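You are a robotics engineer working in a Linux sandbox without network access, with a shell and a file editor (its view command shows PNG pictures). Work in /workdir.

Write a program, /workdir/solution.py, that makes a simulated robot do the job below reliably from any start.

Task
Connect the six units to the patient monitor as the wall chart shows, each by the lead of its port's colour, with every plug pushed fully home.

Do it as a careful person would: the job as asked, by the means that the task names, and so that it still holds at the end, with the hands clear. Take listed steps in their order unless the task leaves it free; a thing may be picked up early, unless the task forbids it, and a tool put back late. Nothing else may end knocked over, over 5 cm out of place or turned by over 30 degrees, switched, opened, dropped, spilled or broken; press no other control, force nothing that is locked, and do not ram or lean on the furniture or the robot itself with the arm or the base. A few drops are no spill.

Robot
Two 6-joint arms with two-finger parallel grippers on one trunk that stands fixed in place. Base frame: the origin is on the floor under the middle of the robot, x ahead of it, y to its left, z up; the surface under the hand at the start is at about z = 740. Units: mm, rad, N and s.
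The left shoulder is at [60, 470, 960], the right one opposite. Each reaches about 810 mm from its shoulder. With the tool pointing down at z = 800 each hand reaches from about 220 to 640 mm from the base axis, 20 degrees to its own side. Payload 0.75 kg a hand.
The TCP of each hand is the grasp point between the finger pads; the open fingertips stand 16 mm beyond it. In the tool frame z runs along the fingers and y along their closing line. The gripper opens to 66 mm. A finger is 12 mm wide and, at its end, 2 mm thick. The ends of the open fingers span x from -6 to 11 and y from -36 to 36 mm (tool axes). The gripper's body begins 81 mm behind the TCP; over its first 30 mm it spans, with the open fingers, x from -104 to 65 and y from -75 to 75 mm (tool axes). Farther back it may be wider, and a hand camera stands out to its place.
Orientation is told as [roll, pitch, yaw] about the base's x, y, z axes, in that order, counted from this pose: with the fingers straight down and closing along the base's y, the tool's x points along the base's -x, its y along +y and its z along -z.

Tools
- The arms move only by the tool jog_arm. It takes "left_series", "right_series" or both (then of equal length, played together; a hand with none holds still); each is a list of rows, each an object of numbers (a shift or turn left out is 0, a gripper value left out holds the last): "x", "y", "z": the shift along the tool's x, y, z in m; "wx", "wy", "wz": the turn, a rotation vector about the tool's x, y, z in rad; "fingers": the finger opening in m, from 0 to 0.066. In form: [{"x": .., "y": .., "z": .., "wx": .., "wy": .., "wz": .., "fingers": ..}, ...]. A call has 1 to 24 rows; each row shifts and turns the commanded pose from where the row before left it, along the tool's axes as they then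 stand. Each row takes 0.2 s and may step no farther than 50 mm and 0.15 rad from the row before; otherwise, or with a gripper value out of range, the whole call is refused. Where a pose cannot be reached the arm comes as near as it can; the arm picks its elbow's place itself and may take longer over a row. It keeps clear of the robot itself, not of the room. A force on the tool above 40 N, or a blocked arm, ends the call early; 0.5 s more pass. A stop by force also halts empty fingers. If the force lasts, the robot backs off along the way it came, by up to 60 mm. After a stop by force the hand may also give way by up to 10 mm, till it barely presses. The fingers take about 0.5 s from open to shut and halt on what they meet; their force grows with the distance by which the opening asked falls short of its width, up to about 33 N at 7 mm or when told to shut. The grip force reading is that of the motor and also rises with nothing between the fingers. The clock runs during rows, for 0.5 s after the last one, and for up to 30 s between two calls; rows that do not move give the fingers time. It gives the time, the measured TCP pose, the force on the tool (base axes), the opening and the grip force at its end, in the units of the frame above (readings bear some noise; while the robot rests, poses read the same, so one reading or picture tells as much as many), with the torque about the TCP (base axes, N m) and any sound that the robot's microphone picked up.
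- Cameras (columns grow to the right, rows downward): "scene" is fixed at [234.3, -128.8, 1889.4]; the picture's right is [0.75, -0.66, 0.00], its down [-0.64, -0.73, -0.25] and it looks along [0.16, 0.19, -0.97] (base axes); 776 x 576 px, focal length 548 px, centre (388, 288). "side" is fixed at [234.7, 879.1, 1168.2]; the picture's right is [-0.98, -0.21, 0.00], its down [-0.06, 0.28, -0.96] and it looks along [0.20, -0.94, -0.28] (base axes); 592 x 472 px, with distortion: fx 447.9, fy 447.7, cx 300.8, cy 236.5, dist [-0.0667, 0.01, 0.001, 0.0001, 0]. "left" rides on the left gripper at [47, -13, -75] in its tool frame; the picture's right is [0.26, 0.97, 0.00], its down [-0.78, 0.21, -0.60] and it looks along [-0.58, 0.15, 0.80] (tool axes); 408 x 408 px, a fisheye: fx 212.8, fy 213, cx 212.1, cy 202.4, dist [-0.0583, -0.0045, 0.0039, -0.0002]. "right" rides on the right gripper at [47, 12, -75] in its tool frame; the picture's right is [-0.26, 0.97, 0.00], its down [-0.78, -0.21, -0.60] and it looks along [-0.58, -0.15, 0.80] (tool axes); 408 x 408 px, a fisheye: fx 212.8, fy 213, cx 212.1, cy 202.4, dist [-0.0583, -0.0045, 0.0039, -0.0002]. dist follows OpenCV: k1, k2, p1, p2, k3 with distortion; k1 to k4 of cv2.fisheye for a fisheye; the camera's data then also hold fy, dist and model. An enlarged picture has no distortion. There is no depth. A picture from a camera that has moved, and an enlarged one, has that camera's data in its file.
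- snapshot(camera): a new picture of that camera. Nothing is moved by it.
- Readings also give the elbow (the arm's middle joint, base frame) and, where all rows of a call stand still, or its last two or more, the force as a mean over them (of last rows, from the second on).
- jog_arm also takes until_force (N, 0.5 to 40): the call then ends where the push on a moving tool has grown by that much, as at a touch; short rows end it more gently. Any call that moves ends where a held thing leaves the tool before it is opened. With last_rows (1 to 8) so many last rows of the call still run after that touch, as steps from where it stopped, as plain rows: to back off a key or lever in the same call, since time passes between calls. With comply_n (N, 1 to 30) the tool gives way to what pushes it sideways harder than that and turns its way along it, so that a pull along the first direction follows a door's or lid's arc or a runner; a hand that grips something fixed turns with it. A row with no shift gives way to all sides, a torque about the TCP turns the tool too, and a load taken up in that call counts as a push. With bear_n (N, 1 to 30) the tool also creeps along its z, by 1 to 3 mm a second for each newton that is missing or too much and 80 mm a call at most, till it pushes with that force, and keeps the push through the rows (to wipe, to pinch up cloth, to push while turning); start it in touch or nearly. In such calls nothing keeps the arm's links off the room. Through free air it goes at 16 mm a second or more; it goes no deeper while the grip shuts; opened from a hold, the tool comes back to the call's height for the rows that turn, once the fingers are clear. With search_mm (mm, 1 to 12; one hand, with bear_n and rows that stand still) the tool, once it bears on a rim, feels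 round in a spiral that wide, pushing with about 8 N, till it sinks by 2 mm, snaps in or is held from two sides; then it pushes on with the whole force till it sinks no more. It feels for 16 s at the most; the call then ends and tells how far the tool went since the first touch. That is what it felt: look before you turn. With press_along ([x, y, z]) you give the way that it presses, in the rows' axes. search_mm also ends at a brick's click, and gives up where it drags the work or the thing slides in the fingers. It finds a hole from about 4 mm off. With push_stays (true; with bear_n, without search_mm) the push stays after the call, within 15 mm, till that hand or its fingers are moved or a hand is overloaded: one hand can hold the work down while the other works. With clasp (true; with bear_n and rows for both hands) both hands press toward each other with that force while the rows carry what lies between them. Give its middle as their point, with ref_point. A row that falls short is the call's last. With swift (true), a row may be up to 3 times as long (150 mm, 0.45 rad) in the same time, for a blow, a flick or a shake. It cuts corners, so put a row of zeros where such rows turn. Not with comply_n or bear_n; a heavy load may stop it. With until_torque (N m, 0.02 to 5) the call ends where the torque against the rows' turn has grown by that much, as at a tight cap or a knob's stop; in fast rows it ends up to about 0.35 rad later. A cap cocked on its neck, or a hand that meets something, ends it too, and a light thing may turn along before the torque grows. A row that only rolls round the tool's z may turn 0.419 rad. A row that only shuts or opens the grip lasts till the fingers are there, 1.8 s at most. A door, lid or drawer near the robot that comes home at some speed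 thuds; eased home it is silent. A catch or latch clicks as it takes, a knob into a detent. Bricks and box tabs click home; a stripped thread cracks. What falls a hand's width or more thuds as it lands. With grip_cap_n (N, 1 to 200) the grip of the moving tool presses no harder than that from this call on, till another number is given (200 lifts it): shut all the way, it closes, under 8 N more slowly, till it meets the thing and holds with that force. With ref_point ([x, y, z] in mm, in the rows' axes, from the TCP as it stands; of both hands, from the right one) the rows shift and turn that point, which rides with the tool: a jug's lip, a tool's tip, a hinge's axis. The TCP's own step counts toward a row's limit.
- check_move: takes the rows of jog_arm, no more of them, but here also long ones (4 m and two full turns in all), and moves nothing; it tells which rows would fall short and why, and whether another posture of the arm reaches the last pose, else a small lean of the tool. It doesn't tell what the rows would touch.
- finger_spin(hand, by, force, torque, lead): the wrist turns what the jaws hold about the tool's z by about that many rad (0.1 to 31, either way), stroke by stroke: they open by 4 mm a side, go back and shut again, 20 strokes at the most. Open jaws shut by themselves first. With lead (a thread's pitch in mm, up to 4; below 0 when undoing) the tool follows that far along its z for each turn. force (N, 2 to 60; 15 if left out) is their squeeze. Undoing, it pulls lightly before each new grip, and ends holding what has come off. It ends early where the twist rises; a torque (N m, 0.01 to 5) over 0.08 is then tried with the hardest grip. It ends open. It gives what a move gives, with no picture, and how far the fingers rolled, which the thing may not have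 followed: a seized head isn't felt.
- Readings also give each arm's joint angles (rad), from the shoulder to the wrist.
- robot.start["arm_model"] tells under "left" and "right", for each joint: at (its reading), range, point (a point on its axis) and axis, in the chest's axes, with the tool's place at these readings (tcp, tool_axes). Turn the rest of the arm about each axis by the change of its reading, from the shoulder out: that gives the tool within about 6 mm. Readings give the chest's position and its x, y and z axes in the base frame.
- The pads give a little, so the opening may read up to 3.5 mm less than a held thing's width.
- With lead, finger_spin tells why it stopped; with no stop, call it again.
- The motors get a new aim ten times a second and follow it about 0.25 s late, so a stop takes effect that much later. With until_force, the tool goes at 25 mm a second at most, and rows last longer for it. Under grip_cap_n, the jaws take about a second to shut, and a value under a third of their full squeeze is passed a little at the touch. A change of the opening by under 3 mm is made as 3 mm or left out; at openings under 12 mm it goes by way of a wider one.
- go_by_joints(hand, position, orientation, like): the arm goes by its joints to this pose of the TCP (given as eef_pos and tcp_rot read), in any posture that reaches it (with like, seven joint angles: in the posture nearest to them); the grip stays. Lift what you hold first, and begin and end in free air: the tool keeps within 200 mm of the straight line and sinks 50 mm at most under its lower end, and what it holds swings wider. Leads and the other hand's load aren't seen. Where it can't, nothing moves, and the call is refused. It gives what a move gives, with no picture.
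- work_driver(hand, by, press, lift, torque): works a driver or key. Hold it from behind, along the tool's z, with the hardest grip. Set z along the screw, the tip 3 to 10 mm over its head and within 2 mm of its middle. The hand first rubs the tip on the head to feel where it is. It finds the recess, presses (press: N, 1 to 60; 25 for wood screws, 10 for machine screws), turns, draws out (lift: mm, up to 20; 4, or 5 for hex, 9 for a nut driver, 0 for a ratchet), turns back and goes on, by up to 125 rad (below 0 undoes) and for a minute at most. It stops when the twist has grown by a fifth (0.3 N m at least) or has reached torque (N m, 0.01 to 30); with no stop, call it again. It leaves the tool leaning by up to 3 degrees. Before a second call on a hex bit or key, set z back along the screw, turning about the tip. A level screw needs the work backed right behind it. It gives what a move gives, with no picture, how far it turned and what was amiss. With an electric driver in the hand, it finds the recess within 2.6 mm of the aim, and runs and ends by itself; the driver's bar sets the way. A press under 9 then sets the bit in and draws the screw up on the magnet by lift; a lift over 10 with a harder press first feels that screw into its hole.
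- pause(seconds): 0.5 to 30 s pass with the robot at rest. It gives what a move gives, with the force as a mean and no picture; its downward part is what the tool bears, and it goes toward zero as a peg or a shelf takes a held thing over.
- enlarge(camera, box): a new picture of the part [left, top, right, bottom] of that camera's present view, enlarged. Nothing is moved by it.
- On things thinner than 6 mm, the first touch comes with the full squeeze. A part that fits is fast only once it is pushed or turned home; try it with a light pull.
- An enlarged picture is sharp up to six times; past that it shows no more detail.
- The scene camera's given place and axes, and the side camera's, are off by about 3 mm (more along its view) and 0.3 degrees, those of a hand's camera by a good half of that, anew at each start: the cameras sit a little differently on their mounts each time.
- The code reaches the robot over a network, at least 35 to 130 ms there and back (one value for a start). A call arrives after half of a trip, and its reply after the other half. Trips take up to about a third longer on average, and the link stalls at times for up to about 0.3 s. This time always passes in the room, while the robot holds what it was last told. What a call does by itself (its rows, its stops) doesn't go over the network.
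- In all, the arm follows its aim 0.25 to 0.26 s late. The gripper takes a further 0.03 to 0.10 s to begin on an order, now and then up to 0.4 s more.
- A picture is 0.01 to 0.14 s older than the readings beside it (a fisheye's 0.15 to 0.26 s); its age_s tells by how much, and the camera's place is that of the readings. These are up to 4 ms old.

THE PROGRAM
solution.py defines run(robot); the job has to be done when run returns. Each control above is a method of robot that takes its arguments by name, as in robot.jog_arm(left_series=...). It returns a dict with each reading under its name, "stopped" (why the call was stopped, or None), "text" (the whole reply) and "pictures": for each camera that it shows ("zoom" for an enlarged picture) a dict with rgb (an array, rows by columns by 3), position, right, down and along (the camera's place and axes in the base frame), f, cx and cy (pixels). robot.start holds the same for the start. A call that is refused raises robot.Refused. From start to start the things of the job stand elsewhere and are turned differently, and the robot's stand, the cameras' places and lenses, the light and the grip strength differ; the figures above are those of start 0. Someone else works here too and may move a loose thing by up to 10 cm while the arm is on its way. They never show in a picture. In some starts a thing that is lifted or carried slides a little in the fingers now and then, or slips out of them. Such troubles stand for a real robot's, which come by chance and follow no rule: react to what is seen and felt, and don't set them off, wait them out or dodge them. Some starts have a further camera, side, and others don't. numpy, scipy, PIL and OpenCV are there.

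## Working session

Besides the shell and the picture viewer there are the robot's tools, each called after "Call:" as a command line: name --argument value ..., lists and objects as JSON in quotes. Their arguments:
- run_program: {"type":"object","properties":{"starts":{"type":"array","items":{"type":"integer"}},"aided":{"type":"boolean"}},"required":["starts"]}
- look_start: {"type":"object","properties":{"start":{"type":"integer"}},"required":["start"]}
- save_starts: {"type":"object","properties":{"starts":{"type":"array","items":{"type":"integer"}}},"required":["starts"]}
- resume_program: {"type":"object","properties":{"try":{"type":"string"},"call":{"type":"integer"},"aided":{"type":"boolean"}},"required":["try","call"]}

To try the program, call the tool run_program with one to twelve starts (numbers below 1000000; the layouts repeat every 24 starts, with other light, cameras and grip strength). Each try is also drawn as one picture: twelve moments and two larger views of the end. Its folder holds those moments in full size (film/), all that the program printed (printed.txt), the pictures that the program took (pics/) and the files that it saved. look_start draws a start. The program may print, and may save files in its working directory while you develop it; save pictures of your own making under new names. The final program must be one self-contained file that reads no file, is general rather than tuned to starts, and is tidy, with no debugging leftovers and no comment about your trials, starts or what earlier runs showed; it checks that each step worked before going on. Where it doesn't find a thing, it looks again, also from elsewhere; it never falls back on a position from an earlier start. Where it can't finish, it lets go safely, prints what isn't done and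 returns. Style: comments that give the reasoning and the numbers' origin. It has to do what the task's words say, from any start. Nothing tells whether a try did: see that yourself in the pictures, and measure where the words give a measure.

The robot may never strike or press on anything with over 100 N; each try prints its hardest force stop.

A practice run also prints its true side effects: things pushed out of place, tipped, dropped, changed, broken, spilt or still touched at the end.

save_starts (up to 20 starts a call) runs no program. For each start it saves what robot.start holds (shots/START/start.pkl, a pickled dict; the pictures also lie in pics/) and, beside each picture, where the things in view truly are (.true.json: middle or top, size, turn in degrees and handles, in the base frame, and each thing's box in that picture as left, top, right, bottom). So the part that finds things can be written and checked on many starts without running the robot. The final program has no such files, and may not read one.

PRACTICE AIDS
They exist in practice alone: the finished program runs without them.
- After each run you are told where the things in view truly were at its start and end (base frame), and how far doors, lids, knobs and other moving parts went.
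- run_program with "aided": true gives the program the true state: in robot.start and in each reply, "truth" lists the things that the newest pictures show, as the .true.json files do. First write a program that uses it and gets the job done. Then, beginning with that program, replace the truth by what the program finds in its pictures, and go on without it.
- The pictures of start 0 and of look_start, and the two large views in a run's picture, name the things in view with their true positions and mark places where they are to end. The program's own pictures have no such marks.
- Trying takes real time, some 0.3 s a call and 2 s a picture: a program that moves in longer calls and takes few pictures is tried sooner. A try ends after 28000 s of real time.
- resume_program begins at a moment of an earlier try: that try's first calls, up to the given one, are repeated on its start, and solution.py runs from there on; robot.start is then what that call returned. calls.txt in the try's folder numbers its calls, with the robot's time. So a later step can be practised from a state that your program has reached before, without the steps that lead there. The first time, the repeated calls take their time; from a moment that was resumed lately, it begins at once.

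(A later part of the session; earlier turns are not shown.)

```bash
cd /workdir && cat src/m1_geom.py src/m3_arm.py
```

```text
import itertools

import cv2
import numpy as np
from scipy.spatial import ConvexHull
from scipy.spatial.transform import Rotation

# ---------------------------------------------------------------- the things
# Sizes are in mm, measured in calibrated pictures. A device's frame lies on its face at the middle of its
# port (of the row of ports, for the monitor), x into the device, z up. A plug's frame lies in the middle of
# its body, x towards the tip.
TABLE = 740.
PORT_HEIGHT = 40.
PLATE = (30., 26.)                  # the coloured plate round each port
ROW = {'yellow': 90., 'red': 54., 'blue': 18., 'green': -18., 'black': -54., 'orange': -90.}  # plates on the monitor
COLOURS = tuple(ROW)
BODY = np.array([14., 9., 7.])      # half sizes of a plug's body
RELIEF = 12.                        # the cone between body and cable
TIP = {'yellow': 30., 'red': 9., 'blue': 9., 'green': 13., 'black': 9.5, 'orange': 30.}


# ---------------------------------------------------------------- poses
def frame(R=np.eye(3), t=(0, 0, 0)):
    T = np.eye(4)
    T[:3, :3], T[:3, 3] = R, t
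    return T


def turn(v):
    return cv2.Rodrigues(np.array(v, float))[0]


def turn_of(R):
    return Rotation.from_matrix(R).as_rotvec()


def inv(T):
    return frame(T[:3, :3].T, -T[:3, :3].T @ T[:3, 3])


def apply(T, P):
    return np.asarray(P, float) @ T[:3, :3].T + T[:3, 3]


def norm(v):
    return np.linalg.norm(v, axis=-1)


def unit(v):
    return v / (norm(v)[..., None] + 1e-12)


def wrap(a):
    return (a + np.pi) % (2 * np.pi) - np.pi


def nudge(T, d):
    """T shifted by d[:3] and turned by d[3:], in its own axes."""
    return T @ frame(turn(d[3:]), d[:3])


def offset(A, B):
    """The nudge that takes A to B."""
    D = inv(A) @ B
    return np.r_[D[:3, 3], turn_of(D[:3, :3])]


def adjoint(T):
    """Rewrites a small nudge of the frame T as one of the frame that T is given in."""
    R = T[:3, :3]
    return np.block([[R, np.cross(T[:3, 3], R.T).T], [np.zeros((3, 3)), R]])


def shifted(T, d):
    return frame(T[:3, :3], T[:3, 3] + d)


def along(T, x, y=0., z=0.):
    return T @ frame(t=[x, y, z])


def upright(p, yaw):
    return frame(turn([0, 0, yaw]), p)


def yaw_of(T):
    return np.arctan2(T[1, 0], T[0, 0])


def spread(*sigma):
    return np.diag(np.square(sigma))


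# ---------------------------------------------------------------- the arms' geometry
# Link lengths, joint senses and ranges are those of robot.start["arm_model"].
DOWN = np.diag([-1., 1., -1.])
SHOULDER = {'left': np.array([60., 470., 960.]), 'right': np.array([60., -470., 960.])}
SENSE = {'left': np.array([-1., 1., 1., -1., 1., -1.]), 'right': np.ones(6)}
UPPER, FORE, HAND = np.array([59.55, 0., 300.]), 300., 199.75
LOW = np.array([-3.05, -1.81, .04, -3.05, -1.83, -3.05])
HIGH = np.array([3.05, 1.22, 3.10, 3.05, 2.19, 3.05])


def about(axis, angle):
    """Turns about a coordinate axis, for an array of angles."""
    i, j = (axis + 1) % 3, (axis + 2) % 3
    R = np.zeros(np.shape(angle) + (3, 3))
    R[..., axis, axis] = 1
    R[..., i, i] = R[..., j, j] = np.cos(angle)
    R[..., j, i] = np.sin(angle)
    R[..., i, j] = -R[..., j, i]
    return R


def links(hand, q):
    """For joint angles q[..., 6]: a point on each joint's axis, these axes, the tool's axes and the TCP."""
    upper = about(2, q[..., 0]) @ about(1, q[..., 1])
    fore = upper @ about(1, q[..., 2]) @ about(2, q[..., 3])
    R = fore @ about(1, q[..., 4]) @ about(2, q[..., 5])
    elbow = SHOULDER[hand] + upper @ UPPER
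    wrist = elbow + FORE * fore[..., 2]
    zero = 0 * elbow
    points = np.stack([zero + SHOULDER[hand]] * 2 + [elbow] + [wrist] * 3, -2)
    axes = np.stack([zero + [0, 0, 1], upper[..., 1], upper[..., 1], fore[..., 2], fore[..., 1], R[..., 2]], -2)
    return points, axes, R, wrist + HAND * R[..., 2]


def forward(hand, q):
    return frame(*links(hand, q)[2:])


def jacobian(hand, q):
    """The tool's nudge for each radian of each joint."""
    points, axes, R, tcp = links(hand, q)
    return np.vstack([R.T @ np.cross(axes, tcp - points).T, R.T @ axes.T])


def postures(hand, T):
    """The two elbow-up postures (wrist bent either way) that put the tool at T."""
    w = T[:3, 3] - HAND * T[:3, 2] - SHOULDER[hand]
    upper, lean = norm(UPPER), np.arctan2(UPPER[0], UPPER[2])
    c = (w @ w - upper ** 2 - FORE ** 2) / (2 * upper * FORE)
    if abs(c) > .995:
        return []
    bend, waist = np.arccos(c), np.arctan2(w[1], w[0])
    shoulder = np.arctan2(np.hypot(w[0], w[1]), w[2]) - np.arctan2(FORE * np.sin(bend), upper + FORE * c) - lean
    M = (about(2, waist) @ about(1, shoulder + bend + lean)).T @ T[:3, :3]
    wrist = np.arccos(np.clip(M[2, 2], -1, 1))
    return [np.array([waist, shoulder, bend + lean, np.arctan2(s * M[1, 2], s * M[0, 2]), s * wrist,
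                      np.arctan2(s * M[2, 1], -s * M[2, 0])]) for s in (1, -1)]


def nearest(hand, T, q):
    return min((q + wrap(s - q) for s in postures(hand, T)), key=lambda s: np.abs(s - q).sum(), default=None)


def weight_torque(hand, q):
    """N m that gravity puts on each joint, from rough masses (kg) of upper arm, forearm and hand."""
    points, axes, R, tcp = links(hand, q)
    torque = np.zeros(6)
    for mass, place, joints in ((.8, .3 * points[1] + .7 * points[2], 2), (.75, .47 * points[2] + .53 * points[3], 3),
                                (1., tcp - 110 * R[:, 2] - 10 * R[:, 0], 6)):
        torque[:joints] += (np.cross(place - points, [0, 0, -9.81e-3 * mass]) * axes).sum(1)[:joints]
    return torque
from m2_vision import *

# ---------------------------------------------------------------- driving an arm
# The joints are springs with friction. Fitted to command minus reading over many postures: the sag for each
# N m of weight, and the play that friction adds either way (a fixed part, and one for each N m), all in rad.
SAG = np.array([0, 2.2, 2., 12, 5, 0]) / 1e3
SOFTNESS = np.array([14., 3, 4, 14, 6, 14]) / 1e3
PLAY = np.array([2., 3.5, 4.5, 3, 3.5, 3.7]) / 1e3
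PLAY_PER_TORQUE = np.array([0, 1.25, 1.2, 0, 0, 0]) / 1e3


class Trouble(Exception):
    """A step did not work; the job goes on by another way."""


class Arm:
    """One arm. q and pose are true values: the readings plus the joints' zero errors (offsets)."""

    def __init__(self, robot, hand):
        self.robot, self.hand, self.side = robot, hand, np.sign(SHOULDER[hand][1])
        self.offsets = np.zeros(6)
        self.read(robot.start)
        self.given_mount = self.mount = inv(self.pose) @ camera_pose(robot.start['pictures'][hand])
        self.lens = robot.start['pictures'][hand]
        self.aim = self.readings.copy()  # the command, as joint readings
        self.slack = np.zeros(6)         # where each joint stands within its play
        self.held = None                 # the pose of a held plug in the tool frame

    @property
    def q(self):
        return self.readings + self.offsets

    @property
    def pose(self):
        return forward(self.hand, self.q)

    def read(self, reply):
        """The pose reading is finer than the joint readings, which only settle the wrist's posture."""
        h = self.hand
        pose = frame(Rotation.from_euler('xyz', reply[h + '_tcp_rot']).as_matrix() @ DOWN, reply[h + '_eef_pos'])
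        q = np.array(reply[h + '_joint angles'])[[0, 1, 3, 4, 5, 6]] * SENSE[h]
        scale = np.array([1, 1, 1, 300, 300, 300])
        J = jacobian(h, q) * scale[:, None]
        self.readings = q + np.linalg.solve(J.T @ J + 900 * np.eye(6), J.T @ (scale * offset(forward(h, q), pose)))
        self.opening = reply[h + '_grip_width']
        self.force = np.array(reply.get(h + '_mean force', reply[h + '_ft_force']), float)
        self.reply = reply

    def give(self, q):
        torque = weight_torque(self.hand, q)
        return -SAG * torque, .9 * (PLAY + PLAY_PER_TORQUE * np.abs(torque))

    def send(self, aims, rest=1, fingers=None, **options):
        """Runs through joint commands as rows, then rests. A stop by force raises Trouble."""
        aims = list(aims) + [aims[-1] if len(aims) else self.aim] * rest
        while aims:
            # A call that ends with a straight wrist lets its two roll joints wander, so none is cut there.
            count = len(aims) if len(aims) <= 24 else max(range(16, 25), key=lambda n: min(abs(aims[n - 1][4]), .3))
            rows = []
            for aim in aims[:count]:
                step = offset(forward(self.hand, self.aim), forward(self.hand, aim)) / [1e3, 1e3, 1e3, 1, 1, 1]
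                rows.append(dict(zip(('x', 'y', 'z', 'wx', 'wy', 'wz'), step.round(7).tolist())))
                play = self.give(aim)[1]
                self.slack, self.aim = np.clip(self.slack + aim - self.aim, -play, play), aim
            if fingers is not None:
                rows[0]['fingers'] = fingers / 1e3
            self.read(self.robot.jog_arm(**{self.hand + '_series': rows}, **options))
            self.check()
            aims = aims[count:]

    def steps(self, aims, stride):
        """The joint path through aims, cut into rows of at most stride mm and 0.13 rad."""
        path = [self.aim]
        for aim in aims:
            start = path[-1]
            for n in itertools.count(int(np.abs(aim - start).max() / .2) + 1):
                qs = np.linspace(start, aim, n + 1)
                R, tcp = links(self.hand, qs)[2:]
                if norm(np.diff(tcp, axis=0)).max() < stride and norm(np.diff(R, axis=0)).max() < .1:
                    break
            path += list(qs[1:])
        return path[1:]

    def swing(self, route, stride=44, **options):
        """Goes through free air by straight stretches in joint space."""
        aims, last = [], self.q
        for q in route:
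            sag, play = self.give(q)
            aims.append(q - self.offsets + sag + play * np.clip((q - last) / .02, -1, 1))
            last = q
        self.send(self.steps(aims, stride), **options)

    def follow(self, q, poses):
        """Postures along straight lines from the posture q through the poses; None where the arm cannot follow."""
        path = [q]
        for T in poses:
            start = forward(self.hand, path[-1])
            d = offset(start, T)
            n = int(max(norm(d[:3]) / 15, norm(d[3:]) / .08)) + 1
            for i in range(n):
                path.append(nearest(self.hand, nudge(start, d * (i + 1) / n), path[-1]))
                if path[-1] is None or not self.within(path[-1], .03):
                    return None
        return path[1:]

    def aims_to(self, T):
        """Commands that go straight to T. They keep the present lead over the arm, and take up the play of each
        joint that has to turn back, so that the tool does not drift sideways while that joint sticks."""
        aims, last, slack, path = [], self.q, self.slack, self.follow(self.q, [T])
        if path is None:
            raise Trouble(f'the {self.hand} arm cannot follow a line')
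        lead = self.aim - self.q - self.give(self.q)[0] - slack
        for q in path:
            sag, play = self.give(q)
            slack = slack + (play * np.sign(q - last) - slack) * ramp(np.abs(q - last), .0008, .002)
            aims.append(q + lead + sag + slack)
            last = q
        return aims

    def glide(self, T, stride=16, **options):
        self.send(self.steps(self.aims_to(T), stride), **options)

    def creep(self, T):
        """A short move to T. Rows scatter by a millimetre or two; an absolute command hardly does."""
        self.command(self.aims_to(T)[-1])

    def lean(self, point, force):
        """The lead in the joints' commands with which a point of the tool presses with a force."""
        points, axes, _, _ = links(self.hand, self.q)
        return SOFTNESS * (np.cross(axes, point - points) @ force) / 1e3

    def relax(self):
        """Takes the command back to where the arm is, so that it stops pushing and will not spring forward."""
        sag, play = self.give(self.q)
        self.send(np.linspace(self.aim, self.readings + sag + .5 * self.slack, 4)[1:])

    def grip(self, opening):
        self.send([], rest=4, fingers=opening)

    def command(self, aim):
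        """Sets the joints' command outright, after which it is known exactly."""
        T, play = forward(self.hand, aim), self.give(aim)[1]
        angles = Rotation.from_matrix(T[:3, :3] @ DOWN).as_euler('xyz')
        self.read(self.robot.go_by_joints(hand=self.hand, position=T[:3, 3].tolist(), orientation=angles.tolist(),
                                          like=np.insert(aim * SENSE[self.hand], 2, 0).tolist()))
        self.slack, self.aim = np.clip(self.slack + aim - self.aim, -play, play), aim
        self.check()

    def check(self):
        short = any('out of reach' in key for key in self.reply)
        if self.reply['stopped'] or short or np.abs(self.aim - self.readings).max() > .6:
            self.aim, self.slack = self.readings.copy(), np.zeros(6)
            raise Trouble(f'the {self.hand} arm was stopped: {self.reply["stopped"] or "out of reach"}')

    def within(self, q, margin=.1):
        readings = q - self.offsets
        return ((readings > LOW + margin) & (readings < HIGH - margin)).all(-1) & (np.abs(q[..., 4]) < 1.85)

    def postures(self, T):
        options = (wrap(q - self.offsets) + self.offsets for q in postures(self.hand, T))
        return [q for q in options if self.within(q)]

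    def view(self, point=None, radius=40):
        """The whole fisheye picture, or an enlarged one of radius mm round a point."""
        if point is None:
            return View(self.robot.snapshot(camera=self.hand)['pictures'][self.hand], self)
        # The enlargement is a flat picture that takes in all of the box, so the box is found from its corners.
        lens = View(self.lens, self)
        middle = apply(inv(lens.pose), point)
        reach = radius * norm(middle) / middle[2]
        corners = middle + reach * np.array([[-1, -1, 0], [-1, 1, 0], [1, -1, 0], [1, 1, 0]])
        corners = lens.project(apply(lens.pose, corners))
        width = int(lens.size.min())
        half = int(np.clip(np.abs(corners - corners.mean(0)).mean(), width / 12, width / 4))
        u, v = np.clip(corners.mean(0), half + width / 9, width * 8 / 9 - half).astype(int).tolist()
        reply = self.robot.enlarge(camera=self.hand, box=[u - half, v - half, u + half, v + half])
        return View(reply['pictures']['zoom'], self)
```

```bash
cd /workdir && cat src/m6_job.py
```

```text
from m5_scene import *

# ---------------------------------------------------------------- handling plugs
PICK_OPENING = 36.     # 9 mm to spare on each side of a plug, and still clear of its twin 46 mm away
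RELEASE_OPENING = 28.  # clear of the neighbours on the monitor, 36 mm away
STANDOFF = 55.         # from this high over a plug the camera sees it clear of the fingers
GAP = 25.              # between tip and device while the port is sighted
# The hand stands 104 mm out towards the tall monitor, so it must lean back by 43 degrees there; from 48 degrees
# on its camera would touch the table. The units are low and allow a steeper hand.
MONITOR_TILTS, UNIT_TILTS, FREE_TILTS = np.radians([45]), np.radians([45, 35, 25]), np.radians([45, 25, 0, -25, -45])


def grip_pose(tilt, flipped=False):
    """The tool in a plug's frame: leaning back by tilt, the middle of the pads on the middle of the body, and the
    lower corner of the fingertips 1 mm above the plug's underside."""
    R = turn([0, 0, np.pi * flipped]) @ turn([0, -tilt, 0]) @ DOWN
    pad, *corners = np.array([[5, 0, 8], [0, 0, 15.5], [10, 0, 15.5]]) @ R.T
    return frame(R, [-.8 - pad[0], 0, 1 - BODY[2] - min(corner[2] for corner in corners)])


def plug_points(colour):
    return np.array([[BODY[0] + TIP[colour], 0, 0], [BODY[0], 9, -7], [BODY[0], -9, -7], [-BODY[0] - RELIEF, 0, -3]])


def fuse(T, cov, fit):
    """The belief (T, cov) after a fit that started from it."""
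    info, pull = fit.evidence()
    cov = np.linalg.inv(np.linalg.inv(cov) + info)
    return nudge(T, cov @ (pull + info @ offset(T, fit.pose))), cov


def level(T):
    return upright(T[:3, 3], yaw_of(T))


class Job(Bench):
    def __init__(self, robot):
        super().__init__(robot)
        self.home = set()  # (colour, device) of the plugs that are in
        self.last = {}     # where each lead's loose plugs were last seen
        self.busy = None   # the arm that is out over the bench

    def port(self, colour, name):
        return along(self.devices[name], 0, ROW[colour] if name == 'monitor' else 0)

    def seats(self, colour=None):
        """Poses of the plugs that are in."""
        return [along(self.port(*key), -BODY[0]) for key in sorted(self.home) if colour in (None, key[0])]

    def obstacles(self, margin):
        return super().obstacles(margin) + [box(T, [-30, -9, -7], BODY, min(margin, 12)) for T in self.seats()]

    def use(self, arm):
        if self.busy not in (None, arm):
            self.park(self.busy)
        self.busy = arm

    # ------------------------------------------------------------ finding loose plugs
    def off_table(self, view, P):
        """Points that cannot show a loose plug: behind a device or a plug that is in, or beyond the devices."""
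        covered = self.hidden(view, P) | (apply(inv(self.devices['monitor']), P)[..., 0] > 40)
        for T in self.seats():
            covered |= crosses_box(apply(inv(T), view.eye), apply(inv(T), P), [0, 0, 0], BODY + 2) < 1
        return covered

    def plugs_in(self, view, colour, middle, half):
        fits = [Fit(view, guess, spread(2.5, 2.5, 1.5, .03, .03, .1), plug_model(colour), self.off_table)
                for guess in find_plugs(view, colour, middle, half, self.off_table)]
        note('  fits', colour, [(fit.hits, '%.2f' % fit.share, eul(fit.pose).round().astype(int).tolist()) for fit in fits])  # DEV
        return [fit for fit in fits if fit.share > .7 and fit.hits > 55]

    def locate(self, colour):
        """The lead's loose plugs: spotted in a whole picture of the table, then fitted in enlargements."""
        monitor, wanted, plugs = self.devices['monitor'], 2 - len(self.seats(colour)), []
        expected = apply(inv(monitor), self.last.get(colour, .7 * self.devices[colour][:3, 3] + .3 * monitor[:3, 3]))[1]
        for y in [expected] + sorted((-400, -230, -70, 70, 230, 400), key=lambda y: abs(y - expected)):
            target = apply(monitor, [-10, y, 0])
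            arm = self.busy if self.busy and abs(target[1]) < 120 else self.arms[int(target[1] < 0)]
            self.use(arm)
            self.face(arm, target, [-230, -40, 230], [-170, 40, 290])
            middle = apply(monitor, [-150, y, BODY[2] - PORT_HEIGHT])
            for guess in find_plugs(arm.view(), colour, middle, 290, self.off_table):
                if all(norm(guess[:3, 3] - plug[:3, 3]) > 25 for plug in plugs) and len(plugs) < wanted:
                    for fit in self.plugs_in(arm.view(guess[:3, 3], 75), colour, guess[:3, 3], 105):
                        if all(norm(fit.pose[:3, 3] - plug[:3, 3]) > 12 for plug in plugs):
                            plugs.append(fit.pose)
            if plugs:
                self.last[colour] = np.mean([plug[:3, 3] for plug in plugs], 0)
                return plugs
        raise Trouble(f'no loose {colour} plug was found')

    # ------------------------------------------------------------ choosing a way
    def grasps(self, plug, grips):
        """(arm, grip, posture over the plug) wherever the open hand can go down on the plug."""
        for arm, grip in itertools.product(self.arms, grips):
            for q in arm.postures(level(plug) @ grip):
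                path = arm.follow(q, [shifted(level(plug) @ grip, [0, 0, STANDOFF])])
                if path and abs(q[4]) > .15 and self.free(arm, 0, opening=PICK_OPENING)(np.array([q] + path)).all():
                    yield arm, grip, path[-1]

    def carry_path(self, arm, colour, q, held, goal, onward):
        """Postures that take a held plug level and low to goal, from where it can go on to onward; or None.

        The straight way comes first, then ways that swing out over the open table or turn early or late. None of
        them takes the plug farther from its other end, if that is in, than the two ends of the way do.
        """
        start, back = forward(arm.hand, q) @ held, -self.devices['monitor'][:3, 0]
        angle, points = wrap(yaw_of(goal) - yaw_of(start)), apply(held, plug_points(colour))
        angles = [angle, angle - 2 * np.pi * np.sign(angle)][:1 + int(abs(angle) > 2.2)]
        for (away, up, share), angle in itertools.product(((0, 0, .5), (45, 10, .5), (45, 10, .9), (45, 10, .1),
                                                           (0, 70, .5), (100, 30, .5)), angles):
            via = upright((start + goal)[:3, 3] / 2 + away * back + [0, 0, up], yaw_of(start) + share * angle)
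            if any(norm(via[:3, 3] - T[:3, 3]) > max(180, *norm(np.array([start, goal])[:, :3, 3] - T[:3, 3])) + 10
                   for T in self.seats(colour)) or max(share, 1 - share) * abs(angle) > 3:
                continue
            path = arm.follow(q, [via @ inv(held), goal @ inv(held)])
            rest = path and arm.follow(path[-1], [T @ inv(held) for T in onward])
            if (rest and min(abs(q[4]) for q in rest) > .2
                    and self.free(arm, 15, [q, path[-1]], 2 * BODY[1], points)(np.array(path)).all()
                    and self.free(arm, 0, opening=RELEASE_OPENING)(np.array(rest)).all()):
                return path

    def approach(self, arm, held, colour, name):
        """The plug's pose for the look at a port, and its poses from there until it is in. For the look it is held
        so high that the camera sees the plate below it, and a little aside so that the cable passes the plate."""
        port, reach, eye = self.port(colour, name), BODY[0] + TIP[colour], apply(inv(held), arm.mount[:3, 3])
        rise = PLATE[1] / 2 + 3 + BODY[2] + (eye[2] + BODY[2]) * (BODY[0] + reach + GAP) / (-eye[0] - BODY[0])
        return (along(port, -reach - GAP, -6 * np.sign(eye[1]), rise),
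                [along(port, -reach - 18), along(port, -BODY[0])])

    def way_in(self, colour, plug, name):
        """The best (arm, grip, posture over the plug) that takes a plug to a port in one go; or None."""
        options = []
        for arm, grip, q in self.grasps(plug, map(grip_pose, MONITOR_TILTS if name == 'monitor' else UNIT_TILTS)):
            path = self.carry_path(arm, colour, q, inv(grip), *self.approach(arm, inv(grip), colour, name))
            if path:
                # Short ways are best, and a well bent wrist at both ends, where the hand must be exact.
                cost = (np.abs(np.diff([q] + path, axis=0)).sum() + 15 * max(0, .45 - abs(q[4]))
                        + 25 * max(0, .45 - abs(path[-1][4])) + 5 * abs(grip[2, 2]) + 2 * (q[4] < 0))
                options.append((cost, (arm, grip, q)))
        return min(options, key=lambda option: option[0], default=(0, None))[1]

    # ------------------------------------------------------------ the steps
    def pick(self, colour, plug, arm, grip, q):
        self.use(arm)
        self.travel(arm, q, opening=PICK_OPENING)
        fits = self.plugs_in(arm.view(plug[:3, 3], 40), colour, plug[:3, 3], 60)
        fits = [fit for fit in fits if (np.abs(offset(plug, fit.pose)) < [15, 15, 15, 1, 1, .3]).all()]
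        if not fits:
            raise Trouble(f'the {colour} plug is no longer where it was')
        note('standoff', fits[0].hits, eul(inv(plug) @ fits[0].pose))  # DEV
        plug, cov = fuse(level(fits[0].pose), spread(3, 3, 1.5, .05, .05, .1), fits[0])
        arm.glide(shifted(plug @ grip, [0, 0, 8]), rest=2)
        cov += spread(.7, .7, .7, .01, .01, .01)
        fit = Fit(arm.view(plug[:3, 3], 26), plug, cov, plug_model(colour))
        note('near', fit.hits, '%.2f' % fit.share, eul(inv(plug) @ fit.pose), eul(fit.pose))  # DEV
        plug = fit.pose
        for _ in range(2):
            arm.creep(plug @ grip)
            if norm(offset(arm.pose, plug @ grip)[:3]) < 1.2:
                break
        # The pads centre the plug and square it up; only its pitch and its place between them are free.
        P = grip @ inv(arm.pose) @ plug
        note('grip at', eul(P))  # DEV
        arm.grip(0)
        arm.held = inv(grip) @ frame(turn([0, np.arctan2(-P[2, 0], P[0, 0]), 0]), P[:3, 3] * [1, 0, 1])
        note('shut', arm.opening, arm.reply[arm.hand + '_gripper_force'])  # DEV
        if abs(arm.opening - 17) > 1.5:
            raise Trouble(f'the fingers shut on {arm.opening:.0f} mm, not on the {colour} plug alone')
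        arm.glide(shifted(arm.pose, [0, 0, STANDOFF]))

    def inspect(self, arm, colour):
        view = arm.view(apply(arm.pose, arm.held[:3, 3]), 26)
        fit = Fit(view, view.tool @ arm.held, spread(1.5, .6, 1.5, .015, .05, .01), plug_model(colour))
        note('in hand', fit.hits, '%.2f' % fit.share, eul(inv(arm.held) @ inv(view.tool) @ fit.pose))  # DEV

    def carry(self, arm, colour, goal, onward):
        path = self.carry_path(arm, colour, arm.q, arm.held, goal, onward)
        if not path:
            raise Trouble(f'no free way for the {colour} plug')
        arm.swing(path, stride=30, rest=3)

    def sight_port(self, arm, colour, name):
        def behind_plug(view, P):
            T = inv(view.tool @ arm.held)
            return (crosses_box(apply(T, view.eye), apply(T, P), [0, 0, 0], BODY + [TIP[colour], 1, 1]) < 1) | self.off_table(view, P)
        view = arm.view(self.port(colour, name)[:3, 3], 60 if name == 'monitor' else 40)
        doubt = spread(1.5, 1.5, 1, .003, .003, .006) if name == 'monitor' else spread(4, 4, 1, .003, .003, .08)
        fit = Fit(view, self.devices[name], doubt, device_model(name), behind_plug)
        note('port', fit.hits, '%.2f' % fit.share, eul(inv(self.devices[name]) @ fit.pose))  # DEV
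        if fit.hits < 40 or fit.share < .5:
            raise Trouble(f'the {colour} port of the {name} was not seen')
        self.devices[name] = fit.pose

    def insert(self, arm, colour, name):
        port, reach = self.port(colour, name), BODY[0] + TIP[colour]
        axis = port[:3, 0]

        def tip():
            return apply(inv(port) @ arm.pose @ arm.held, [reach, 0, 0])
        for gap in (18, 8, 4, 3, 2.5, 2):
            arm.glide(along(port, -reach - gap) @ inv(arm.held))
            say(arm, port, colour, 'at')  # DEV
            if tip()[0] > -5 and norm(tip()[1:]) < .7:
                break
        rest = arm.force @ axis
        for _ in range(30):
            push = rest - arm.force @ axis
            if push > 27:
                break
            arm.glide(shifted(arm.pose, axis * np.clip((27 - push) / 4, 2, 5)), stride=2, rest=2)
            say(arm, port, colour, 'push')  # DEV
            if 'snap' in arm.reply['text']:
                self.home.add((colour, name))
                self.devices[name] = shifted(self.devices[name], axis * (tip()[0] - TIP[colour]) * (name != 'monitor'))
                return
        raise Trouble(f'the {colour} plug did not go into the {name}')

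    def release(self, arm):
        arm.relax()
        arm.grip(RELEASE_OPENING)
        arm.held = None
        arm.glide(shifted(along(arm.pose, 0, 0, -25), [0, 0, 25]), rest=2)

    def connect(self, colour, name):
        plugs = sorted(self.locate(colour), key=lambda T: apply(inv(self.devices['monitor']), T[:3, 3])[0])
        for plug in plugs[::-1 if name == 'monitor' else 1]:
            way = self.way_in(colour, plug, name)
            if way:
                break
        else:
            raise Trouble('no way')
        arm = way[0]
        note('way', colour, name, eul(plug), arm.hand, 'tilt %.0f' % np.degrees(np.arccos(-way[1][2, 2])), way[2])  # DEV
        self.pick(colour, plug, *way)
        self.inspect(arm, colour)
        self.carry(arm, colour, *self.approach(arm, arm.held, colour, name))
        self.inspect(arm, colour)
        self.sight_port(arm, colour, name)
        save(self)  # DEV
        self.insert(arm, colour, name)
        self.release(arm)
        self.last[colour] = self.port(colour, name)[:3, 3]
```

```bash
cd /workdir && cat src/m2_vision.py
```

```text
from m1_geom import *

# ---------------------------------------------------------------- pictures
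# A finger as two convex pieces in the tool frame, y counted outward from its pad.
FINGER = (np.array([[0, 0, 15], [10, 0, 15.5], [0, 2, 15], [10, 2, 15.5], [-21, 6, -54], [20, 5.5, -37],
                    [23, 20, -38], [-15, 20, -54], [20, 7, -60]]),
          np.array([[x, y, z] for y in (6.5, 34)
                    for x, z in ((20, -37), (28, -43), (32, -54), (28, -81), (-20, -81), (-20, -56))]))
FINGER_PLANES = [ConvexHull(piece).equations for piece in FINGER]
# Hue of each lead in degrees, and how far light and camera may shift it.
HUE = {'red': (4, 11), 'orange': (24, 10), 'yellow': (49, 12), 'green': (130, 35), 'blue': (218, 22)}


def camera_pose(picture):
    axes = np.c_[picture['right'], picture['down'], picture['along']]
    return frame(Rotation.from_matrix(axes).as_matrix(), picture['position'])


class View:
    """A hand camera's picture, placed by the arm's joints and calibration rather than by the given pose."""

    def __init__(self, picture, arm):
        self.arm, self.readings, self.opening = arm, arm.readings.copy(), arm.opening
        self.rgb = picture['rgb'].astype(np.float32)
        self.size = np.array(self.rgb.shape[1::-1])
        self.f = np.array([picture['f'], picture.get('fy', picture['f'])])
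        self.c = np.array([picture['cx'], picture['cy']])
        self.k = picture['dist'] if picture.get('model') == 'fisheye' else None
        self.masks = {}
        self.place()

    def place(self):
        self.tool = forward(self.arm.hand, self.readings + self.arm.offsets)
        self.pose = self.tool @ self.arm.mount
        self.eye = self.pose[:3, 3]

    def bend(self, angle):
        return np.polyval([*self.k[::-1], 1], np.minimum(angle, 1.4) ** 2)

    def project(self, P):
        X = (P - self.eye) @ self.pose[:3, :3]
        if self.k is None:
            return X[..., :2] / np.maximum(X[..., 2:], 1e-3) * self.f + self.c
        angle = np.arctan2(norm(X[..., :2]), X[..., 2])
        return unit(X[..., :2]) * (angle * self.bend(angle))[..., None] * self.f + self.c

    def rays(self, uv):
        m = (uv - self.c) / self.f
        z = np.ones_like(m[..., :1])
        if self.k is not None:
            angle = radius = norm(m)[..., None]
            for _ in range(6):
                angle = radius / self.bend(angle)
            m, z = unit(m) * np.sin(angle), np.cos(angle)
        return unit(np.concatenate([m, z], -1)) @ self.pose[:3, :3].T

    def on_level(self, uv, z):
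        d = self.rays(uv)
        return self.eye + d * (z - self.eye[2]) / np.minimum(d[..., 2:], -1e-3)

    def inside(self, uv, margin=0):
        """Within the picture and within the lens's circle, which ends 1 rad off the axis."""
        radius = norm((uv - self.c) / self.f)
        return ((uv >= margin) & (uv <= self.size - 1 - margin)).all(-1) & (radius < (1.5 if self.k is None else .93))

    def behind_fingers(self, uv, margin=2.5):
        d = self.rays(uv) @ self.tool[:3, :3]
        hit = np.zeros(d.shape[:-1], bool)
        for side, planes in itertools.product((-1, 1), FINGER_PLANES):
            eye = self.arm.mount[:3, 3] * [1, side, 1] - [0, self.opening / 2, 0]
            rate = (d * [1, side, 1]) @ planes[:, :3].T
            t = (margin - planes[:, :3] @ eye - planes[:, 3]) / np.where(np.abs(rate) < 1e-9, 1e-9, rate)
            hit |= np.where(rate < 0, t, 0).max(-1) < np.where(rate > 0, t, 1e9).min(-1)
        return hit

    def sample(self, uv, image):
        flat = np.clip(uv, -9, 9999).astype(np.float32).reshape(-1, uv.shape[-2], 2)
        values = np.concatenate([cv2.remap(image, part, None, cv2.INTER_LINEAR, borderMode=cv2.BORDER_REPLICATE)
                                 for part in np.array_split(flat, len(flat) // 30000 + 1)])
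        return values.reshape(uv.shape[:-1] + image.shape[2:])

    def mask(self, colour):
        """How much each pixel looks like the colour, 0 to 1."""
        if colour not in self.masks:
            self.masks[colour] = likeness(self.rgb, colour)
        return self.masks[colour]


def ramp(x, low, high):
    return np.clip((x - low) / (high - low), 0, 1)


def likeness(rgb, colour):
    hsv = cv2.cvtColor(np.ascontiguousarray(rgb, np.float32).reshape(-1, 1, 3), cv2.COLOR_RGB2HSV).reshape(rgb.shape)
    hue, width = HUE[colour]
    off = np.abs((hsv[..., 0] - hue + 180) % 360 - 180) / width
    saturation = hsv[..., 1] * hsv[..., 2] / (hsv[..., 2] + 12)  # grain makes dark pixels look saturated
    least = .38 if colour in ('orange', 'yellow') else .25       # the table is a pale tint of these two
    return ramp(off, 1.3, .7) * ramp(saturation, least, least + .18)


def pale(rgb):
    return ramp(np.ptp(rgb, axis=-1) / (rgb.max(-1) + 10), .35, .25)


def darker(a, b):
    return ramp(np.log((b.mean(-1) + 8) / (a.mean(-1) + 8)), 0, .45)


def dark_edge(inner, outer):
    return darker(inner, outer) * pale(outer)


def plate_edge(colour):
    if colour == 'black':  # the other plates are dark too, but their channels differ by over 0.3 of the face's white
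        return lambda inner, outer: dark_edge(inner, outer) * ramp(np.ptp(inner, axis=-1) / (outer.mean(-1) + 5), .25, .16)
    return lambda inner, outer: (ramp(likeness(inner, colour) - likeness(outer, colour), 0, 1) * pale(outer)
                                 * (outer.mean(-1) > inner.min(-1)))


def plug_edge(colour):
    if colour == 'black':
        return lambda inner, outer: darker(inner, outer) * pale(inner) * (inner.mean(-1) < 110)
    return lambda inner, outer: ramp(likeness(inner, colour) - likeness(outer, colour), 0, 1)


# ---------------------------------------------------------------- outlines
# An outline is an array of edge points, each with its place, its direction and the way out of the thing.
def stretch(a, b, out, n):
    a, b = np.array(a, float), np.array(b, float)
    s = (np.arange(n)[:, None] + .5) / n
    return np.hstack([a + s * (b - a), np.tile(unit(b - a), (n, 1)), np.tile(out, (n, 1))])


def rectangle(y, z, width, height, corner, n=16):
    a, b = width / 2, height / 2
    return np.vstack([stretch([0, y - a + corner, z + s * b], [0, y + a - corner, z + s * b], [0, 0, s], n)
                      for s in (-1, 1)] +
                     [stretch([0, y + s * a, z - b + corner], [0, y + s * a, z + b - corner], [0, s, 0], n)
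                      for s in (-1, 1)])


def crosses_box(eye, P, centre, half):
    """How far along the sight lines from eye (0) through P (1) they enter a box; inf where they miss it."""
    d = P - eye
    d = np.where(np.abs(d) < 1e-9, 1e-9, d)
    a, b = (np.subtract(centre, half) - eye) / d, (np.add(centre, half) - eye) / d
    enter, leave = np.minimum(a, b).max(-1), np.maximum(a, b).min(-1)
    return np.where((enter < leave) & (leave > 0), enter, np.inf)


def body_outline(eye, rounding=2., step=.8):
    """The silhouette of a plug's body. Its glossy faces mirror the background where they are seen at under
    9 degrees, so edges of such faces are left out."""
    parts, inner, e = [], BODY - rounding, np.eye(3)
    for i, sj, sk, side in itertools.product(range(3), (-1, 1), (-1, 1), (-1, 1)):
        j, k = (i + 1) % 3, (i + 2) % 3
        middle = sj * inner[j] * e[j] + sk * inner[k] * e[k]
        v = (eye - middle) * (1 - e[i])
        c = min(rounding / norm(v), 1)
        n = c * unit(v) + side * np.sqrt(1 - c * c) * np.cross(e[i], unit(v))
        facing = max(sj * (eye - middle)[j], sk * (eye - middle)[k]) - rounding
        if n[j] * sj > 0 and n[k] * sk > 0 and facing > np.sin(np.radians(9)) * norm(eye - middle):
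            parts.append(stretch(middle + rounding * n - inner[i] * e[i], middle + rounding * n + inner[i] * e[i],
                                 n, int(2 * inner[i] / step)))
    return np.vstack(parts + [np.zeros((0, 9))])


def relief_outline(eye, wide=4.5, narrow=2.8):
    v = eye * [0, 1, 1]
    c = (wide + (wide - narrow) / RELIEF * (eye[0] + BODY[0])) / norm(v)
    if abs(c) >= 1:
        return np.zeros((0, 9))
    normals = [c * unit(v) + s * np.sqrt(1 - c * c) * np.cross([1, 0, 0], unit(v)) for s in (-1, 1)]
    return np.vstack([stretch(wide * n - [BODY[0], 0, 0], narrow * n - [BODY[0] + RELIEF, 0, 0], n, 14)
                      for n in normals])


def plug_model(colour):
    def parts(eye):
        body, relief = body_outline(eye), relief_outline(eye)
        body = body[crosses_box(eye, body[:, :3], [-22, 0, 0], [8, 3.8, 3.8]) == np.inf]
        relief = relief[crosses_box(eye, relief[:, :3], [0, 0, 0], BODY + .3) == np.inf]
        return [(np.vstack([body, relief]), plug_edge(colour))]
    return parts


def device_model(name):
    """A unit shows its plate; the monitor six plates with round corners, and its screen above them."""
    if name == 'monitor':
        parts = [(rectangle(y, 0, *PLATE, 4.5), plate_edge(colour)) for colour, y in ROW.items()]
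        parts.append((rectangle(0, 104.2, 216, 111.8, 6, 30), dark_edge))
    else:
        parts = [(rectangle(0, 0, *PLATE, 1.5, 24), plate_edge(name))]
    return lambda eye: parts


def find_edges(view, T, outline, score, reach):
    """Looks up to reach pixels across an outline for the best edge; gives it to a fraction of a pixel."""
    P = apply(T, outline[:, :3])
    uv = view.project(P)
    tangent = unit(view.project(P + .1 * outline[:, 3:6] @ T[:3, :3].T) - uv)
    normal = tangent[:, ::-1] * [1, -1]
    normal *= np.sign(((view.project(P + .1 * outline[:, 6:] @ T[:3, :3].T) - uv) * normal).sum(1))[:, None]
    gap = 3  # pixels from an edge to where its blur has ended
    s = np.arange(-reach - gap, reach + gap + 1)
    at = uv[:, None] + s[:, None] * normal[:, None]
    rgb = sum(view.sample(at + k * tangent[:, None], view.rgb) for k in (-1.5, 0, 1.5)) / 3
    inner, outer = rgb[:, :-2 * gap], rgb[:, 2 * gap:]
    good = score(inner, outer) * view.inside(at[:, gap:-gap], gap)
    steep = norm(rgb[:, gap + 1:1 - gap] - rgb[:, gap - 1:-gap - 1]) / (norm(outer - inner) + 5)
    best = (good * np.minimum(steep, 1) * np.exp(-.5 * (s[gap:-gap] / reach) ** 2)).argmax(1)
    i = np.arange(len(outline))
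    window = rgb[i[:, None], best[:, None] + np.arange(2 * gap + 1)]
    contrast = window[:, :1] - window[:, -1:]
    covered = ((window - window[:, -1:]) * contrast).sum(-1) / ((contrast ** 2).sum(-1) + 1e-6)
    where = s[best] + np.clip(covered, -.2, 1.2).sum(1) - .5
    return uv + where[:, None] * normal, normal, (good[i, best] > .3) & (steep[i, best] > .25)


class Fit:
    """A thing's pose from its edges in one view, starting from the belief (T, cov).

    info and pull hold what the picture alone says: the cost of a nudge d is d.info.d / 2 - pull.d.
    share is the part of the edge points in sight that were found where the pose puts them.
    """

    def __init__(self, view, T, cov, model, hidden=None):
        self.view, self.pose, self.hits, self.share = view, T, 0, 0.
        self.info, self.pull = np.zeros((6, 6)), np.zeros(6)
        prior, reach, rounds = np.linalg.inv(cov), None, 0
        while rounds < 2:
            parts = [part for part in model(apply(inv(self.pose), view.eye)) if len(part[0])]
            if not parts:
                return
            P = np.vstack([outline[:, :3] for outline, _ in parts])
            uv = view.project(apply(self.pose, P))
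            seen = view.inside(uv, 3) & ~view.behind_fingers(uv)
            if hidden:
                seen &= ~hidden(view, apply(self.pose, P))
            if seen.sum() < 8:
                return
            if reach is None:
                J = self.slopes(P[seen])[1]
                reach = np.clip(2 * np.median(np.sqrt(np.einsum('nai,ij,naj->n', J, cov, J))), 3, 45)
            found = [find_edges(view, self.pose, outline, score, round(reach)) for outline, score in parts]
            edges, normals, good = (np.concatenate(column) for column in zip(*found))
            good &= seen
            scale = max(.6, reach / 5)
            for _ in range(4):
                at, J = self.slopes(P[good])
                miss, J = ((at - edges[good]) * normals[good]).sum(1), np.einsum('na,nai->ni', normals[good], J)
                weights = .36 / (scale ** 2 + miss ** 2)  # a point counts as good to a pixel; far ones fade out
                self.info, self.pull = J.T * weights @ J, -J.T * weights @ miss
                step = np.linalg.solve(self.info + prior, self.pull - prior @ offset(T, self.pose))
                self.pose, self.pull = nudge(self.pose, step), self.pull - self.info @ step
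            rounds += reach <= 3
            reach = max(3, .6 * reach)
        self.hits = int((np.abs(miss) < max(1., .25 * view.f[0] / norm(view.eye - T[:3, 3]))).sum())
        self.share = self.hits / seen.sum()
        self.debug = (P, edges, normals, good, seen)  # DEV

    def slopes(self, P):
        at = [self.view.project(apply(nudge(self.pose, d), P)) for d in np.vstack([np.zeros(6), 1e-4 * np.eye(6)])]
        return at[0], np.stack([(a - at[0]) / 1e-4 for a in at[1:]], -1)

    def evidence(self):
        """info and pull, weakened by what the calibration leaves open of the camera's own place."""
        blur = np.linalg.inv(np.eye(6) + self.info @ camera_doubt(self.view, self.pose))
        return blur @ self.info, blur @ self.pull


def camera_doubt(view, T):
    """The calibrated tool pose is good to 0.5 mm and 0.12 degrees: the same doubt for a thing at T."""
    A = adjoint(inv(T) @ view.tool)
    return A @ spread(.5, .5, .5, .002, .002, .002) @ A.T


def find_row(view, height):
    """The monitor's rough pose from the row of plates, even where the camera is degrees off; or None."""
    spots = {}
    for colour in HUE:
        mask = (view.mask(colour) > .5).astype(np.uint8)
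        outlines = cv2.findContours(mask, cv2.RETR_EXTERNAL, cv2.CHAIN_APPROX_SIMPLE)[0]
        cv2.drawContours(mask, [o for o in outlines if cv2.contourArea(o) > .6 * cv2.contourArea(cv2.convexHull(o))],
                         -1, 1, -1)
        count, _, stats, centres = cv2.connectedComponentsWithStats(cv2.erode(mask, np.ones((4, 4))))
        if count > 1:
            spots[colour] = view.on_level(centres[1:][np.argsort(-stats[1:, 4])[:12]], height)
    best, pose = 3., None  # four plates in line are needed
    for a, b in itertools.combinations(spots, 2):
        for p, q in itertools.product(spots[a], spots[b]):
            step = (p - q) / (ROW[a] - ROW[b])
            scale = norm(step)
            if .6 < scale < 1.6 and step[1] > .6 * scale:
                centre = p - ROW[a] * step
                score = sum(max(0, 1 - (norm(spots[c] - centre - ROW[c] * step).min() / (10 * scale)) ** 2)
                            for c in spots)
                if score > best:
                    best, pose = score, upright(view.eye + (centre - view.eye) / scale, np.arctan2(-step[0], step[1]))
    return pose


def find_plate(view, monitor, colour):
    """A unit's rough pose: the place beside the monitor, at the ports' height, that looks most like its plate."""
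    places = np.stack(np.meshgrid(np.arange(-90, 91, 3.), np.r_[-620:-140:3., 140:620:3.], [0]), -1).reshape(-1, 3)
    uv = view.project(apply(monitor, places))
    places = places[view.inside(uv, 10) & ~view.behind_fingers(uv, 0)]
    if not len(places):
        return None
    outline = rectangle(0, 0, *PLATE, 1.5, 3)
    inner, outer = (view.sample(view.project(apply(monitor, places[:, None] + outline[:, :3] + step * outline[:, 6:])),
                                view.rgb) for step in (-4, 4))
    score = plate_edge(colour)(inner, outer).mean(1)
    return along(monitor, *places[score.argmax()]) if score.max() > .4 else None


def plug_template(heading):
    """In a plan of 1.5 mm cells: a plug's colour fills body and cone, and lacks round them, most of all at the tip."""
    x, y = np.meshgrid(*[1.5 * np.arange(-21, 22)] * 2)
    x, y = x * np.cos(heading) + y * np.sin(heading), np.abs(y * np.cos(heading) - x * np.sin(heading))
    zones = (((np.abs(x) < 13) & (y < 8), .8), ((x > -28) & (x < -17) & (y < 2.5), .2),
             ((x > 20) & (x < 28) & (y < 9), -.25), ((x > -29) & (x < -20) & (y > 9) & (y < 14), -.2),
             ((np.abs(x) < 13) & (y > 15) & (y < 20), -.55))
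    return sum(weight * zone / zone.sum() for zone, weight in zones).astype(np.float32)


HEADINGS = np.radians(np.arange(0, 360, 10))
PLUG_TEMPLATES = [plug_template(heading) for heading in HEADINGS]


def find_plugs(view, colour, middle, half, hidden):
    """Rough poses of plugs in a level square round a point, likeliest first."""
    cells = np.arange(-half, half, 1.5)
    P = middle + np.stack(np.meshgrid(cells, cells, [0]), -1).reshape(len(cells), -1, 3)
    uv = view.project(P)
    rgb, seen = view.sample(uv, view.rgb), view.inside(uv)
    seen[seen] = ~view.behind_fingers(uv[seen], 1) & ~hidden(view, P[seen])
    if colour == 'black':
        # Dark and colourless against the brightest surface within 45 mm, which is the table.
        table = cv2.dilate(cv2.erode(rgb.max(-1), np.ones((11, 11))), np.ones((71, 71))) + 5
        mask = ramp(rgb.max(-1) / table, .6, .42) * ramp(np.ptp(rgb, axis=-1) / table, .16, .1)
    else:
        mask = likeness(rgb, colour)
    # Shadows and the floor are dark as well, so a black plug must be seen to have the table all round it.
    scores = np.array([cv2.filter2D(np.float32(mask * seen), -1, template) for template in PLUG_TEMPLATES])
    if colour == 'black':
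        scores += [cv2.filter2D(np.float32(~seen), -1, np.minimum(template, 0)) for template in PLUG_TEMPLATES]
    best, guesses = scores.max(0), []
    while best.max() > .55 and len(guesses) < 5:
        i, j = np.unravel_index(best.argmax(), best.shape)
        guesses.append(upright(P[i, j], HEADINGS[scores[:, i, j].argmax()]))
        best[norm(P - apply(guesses[-1], [-8, 0, 0])) < 24] = 0
    return guesses
```

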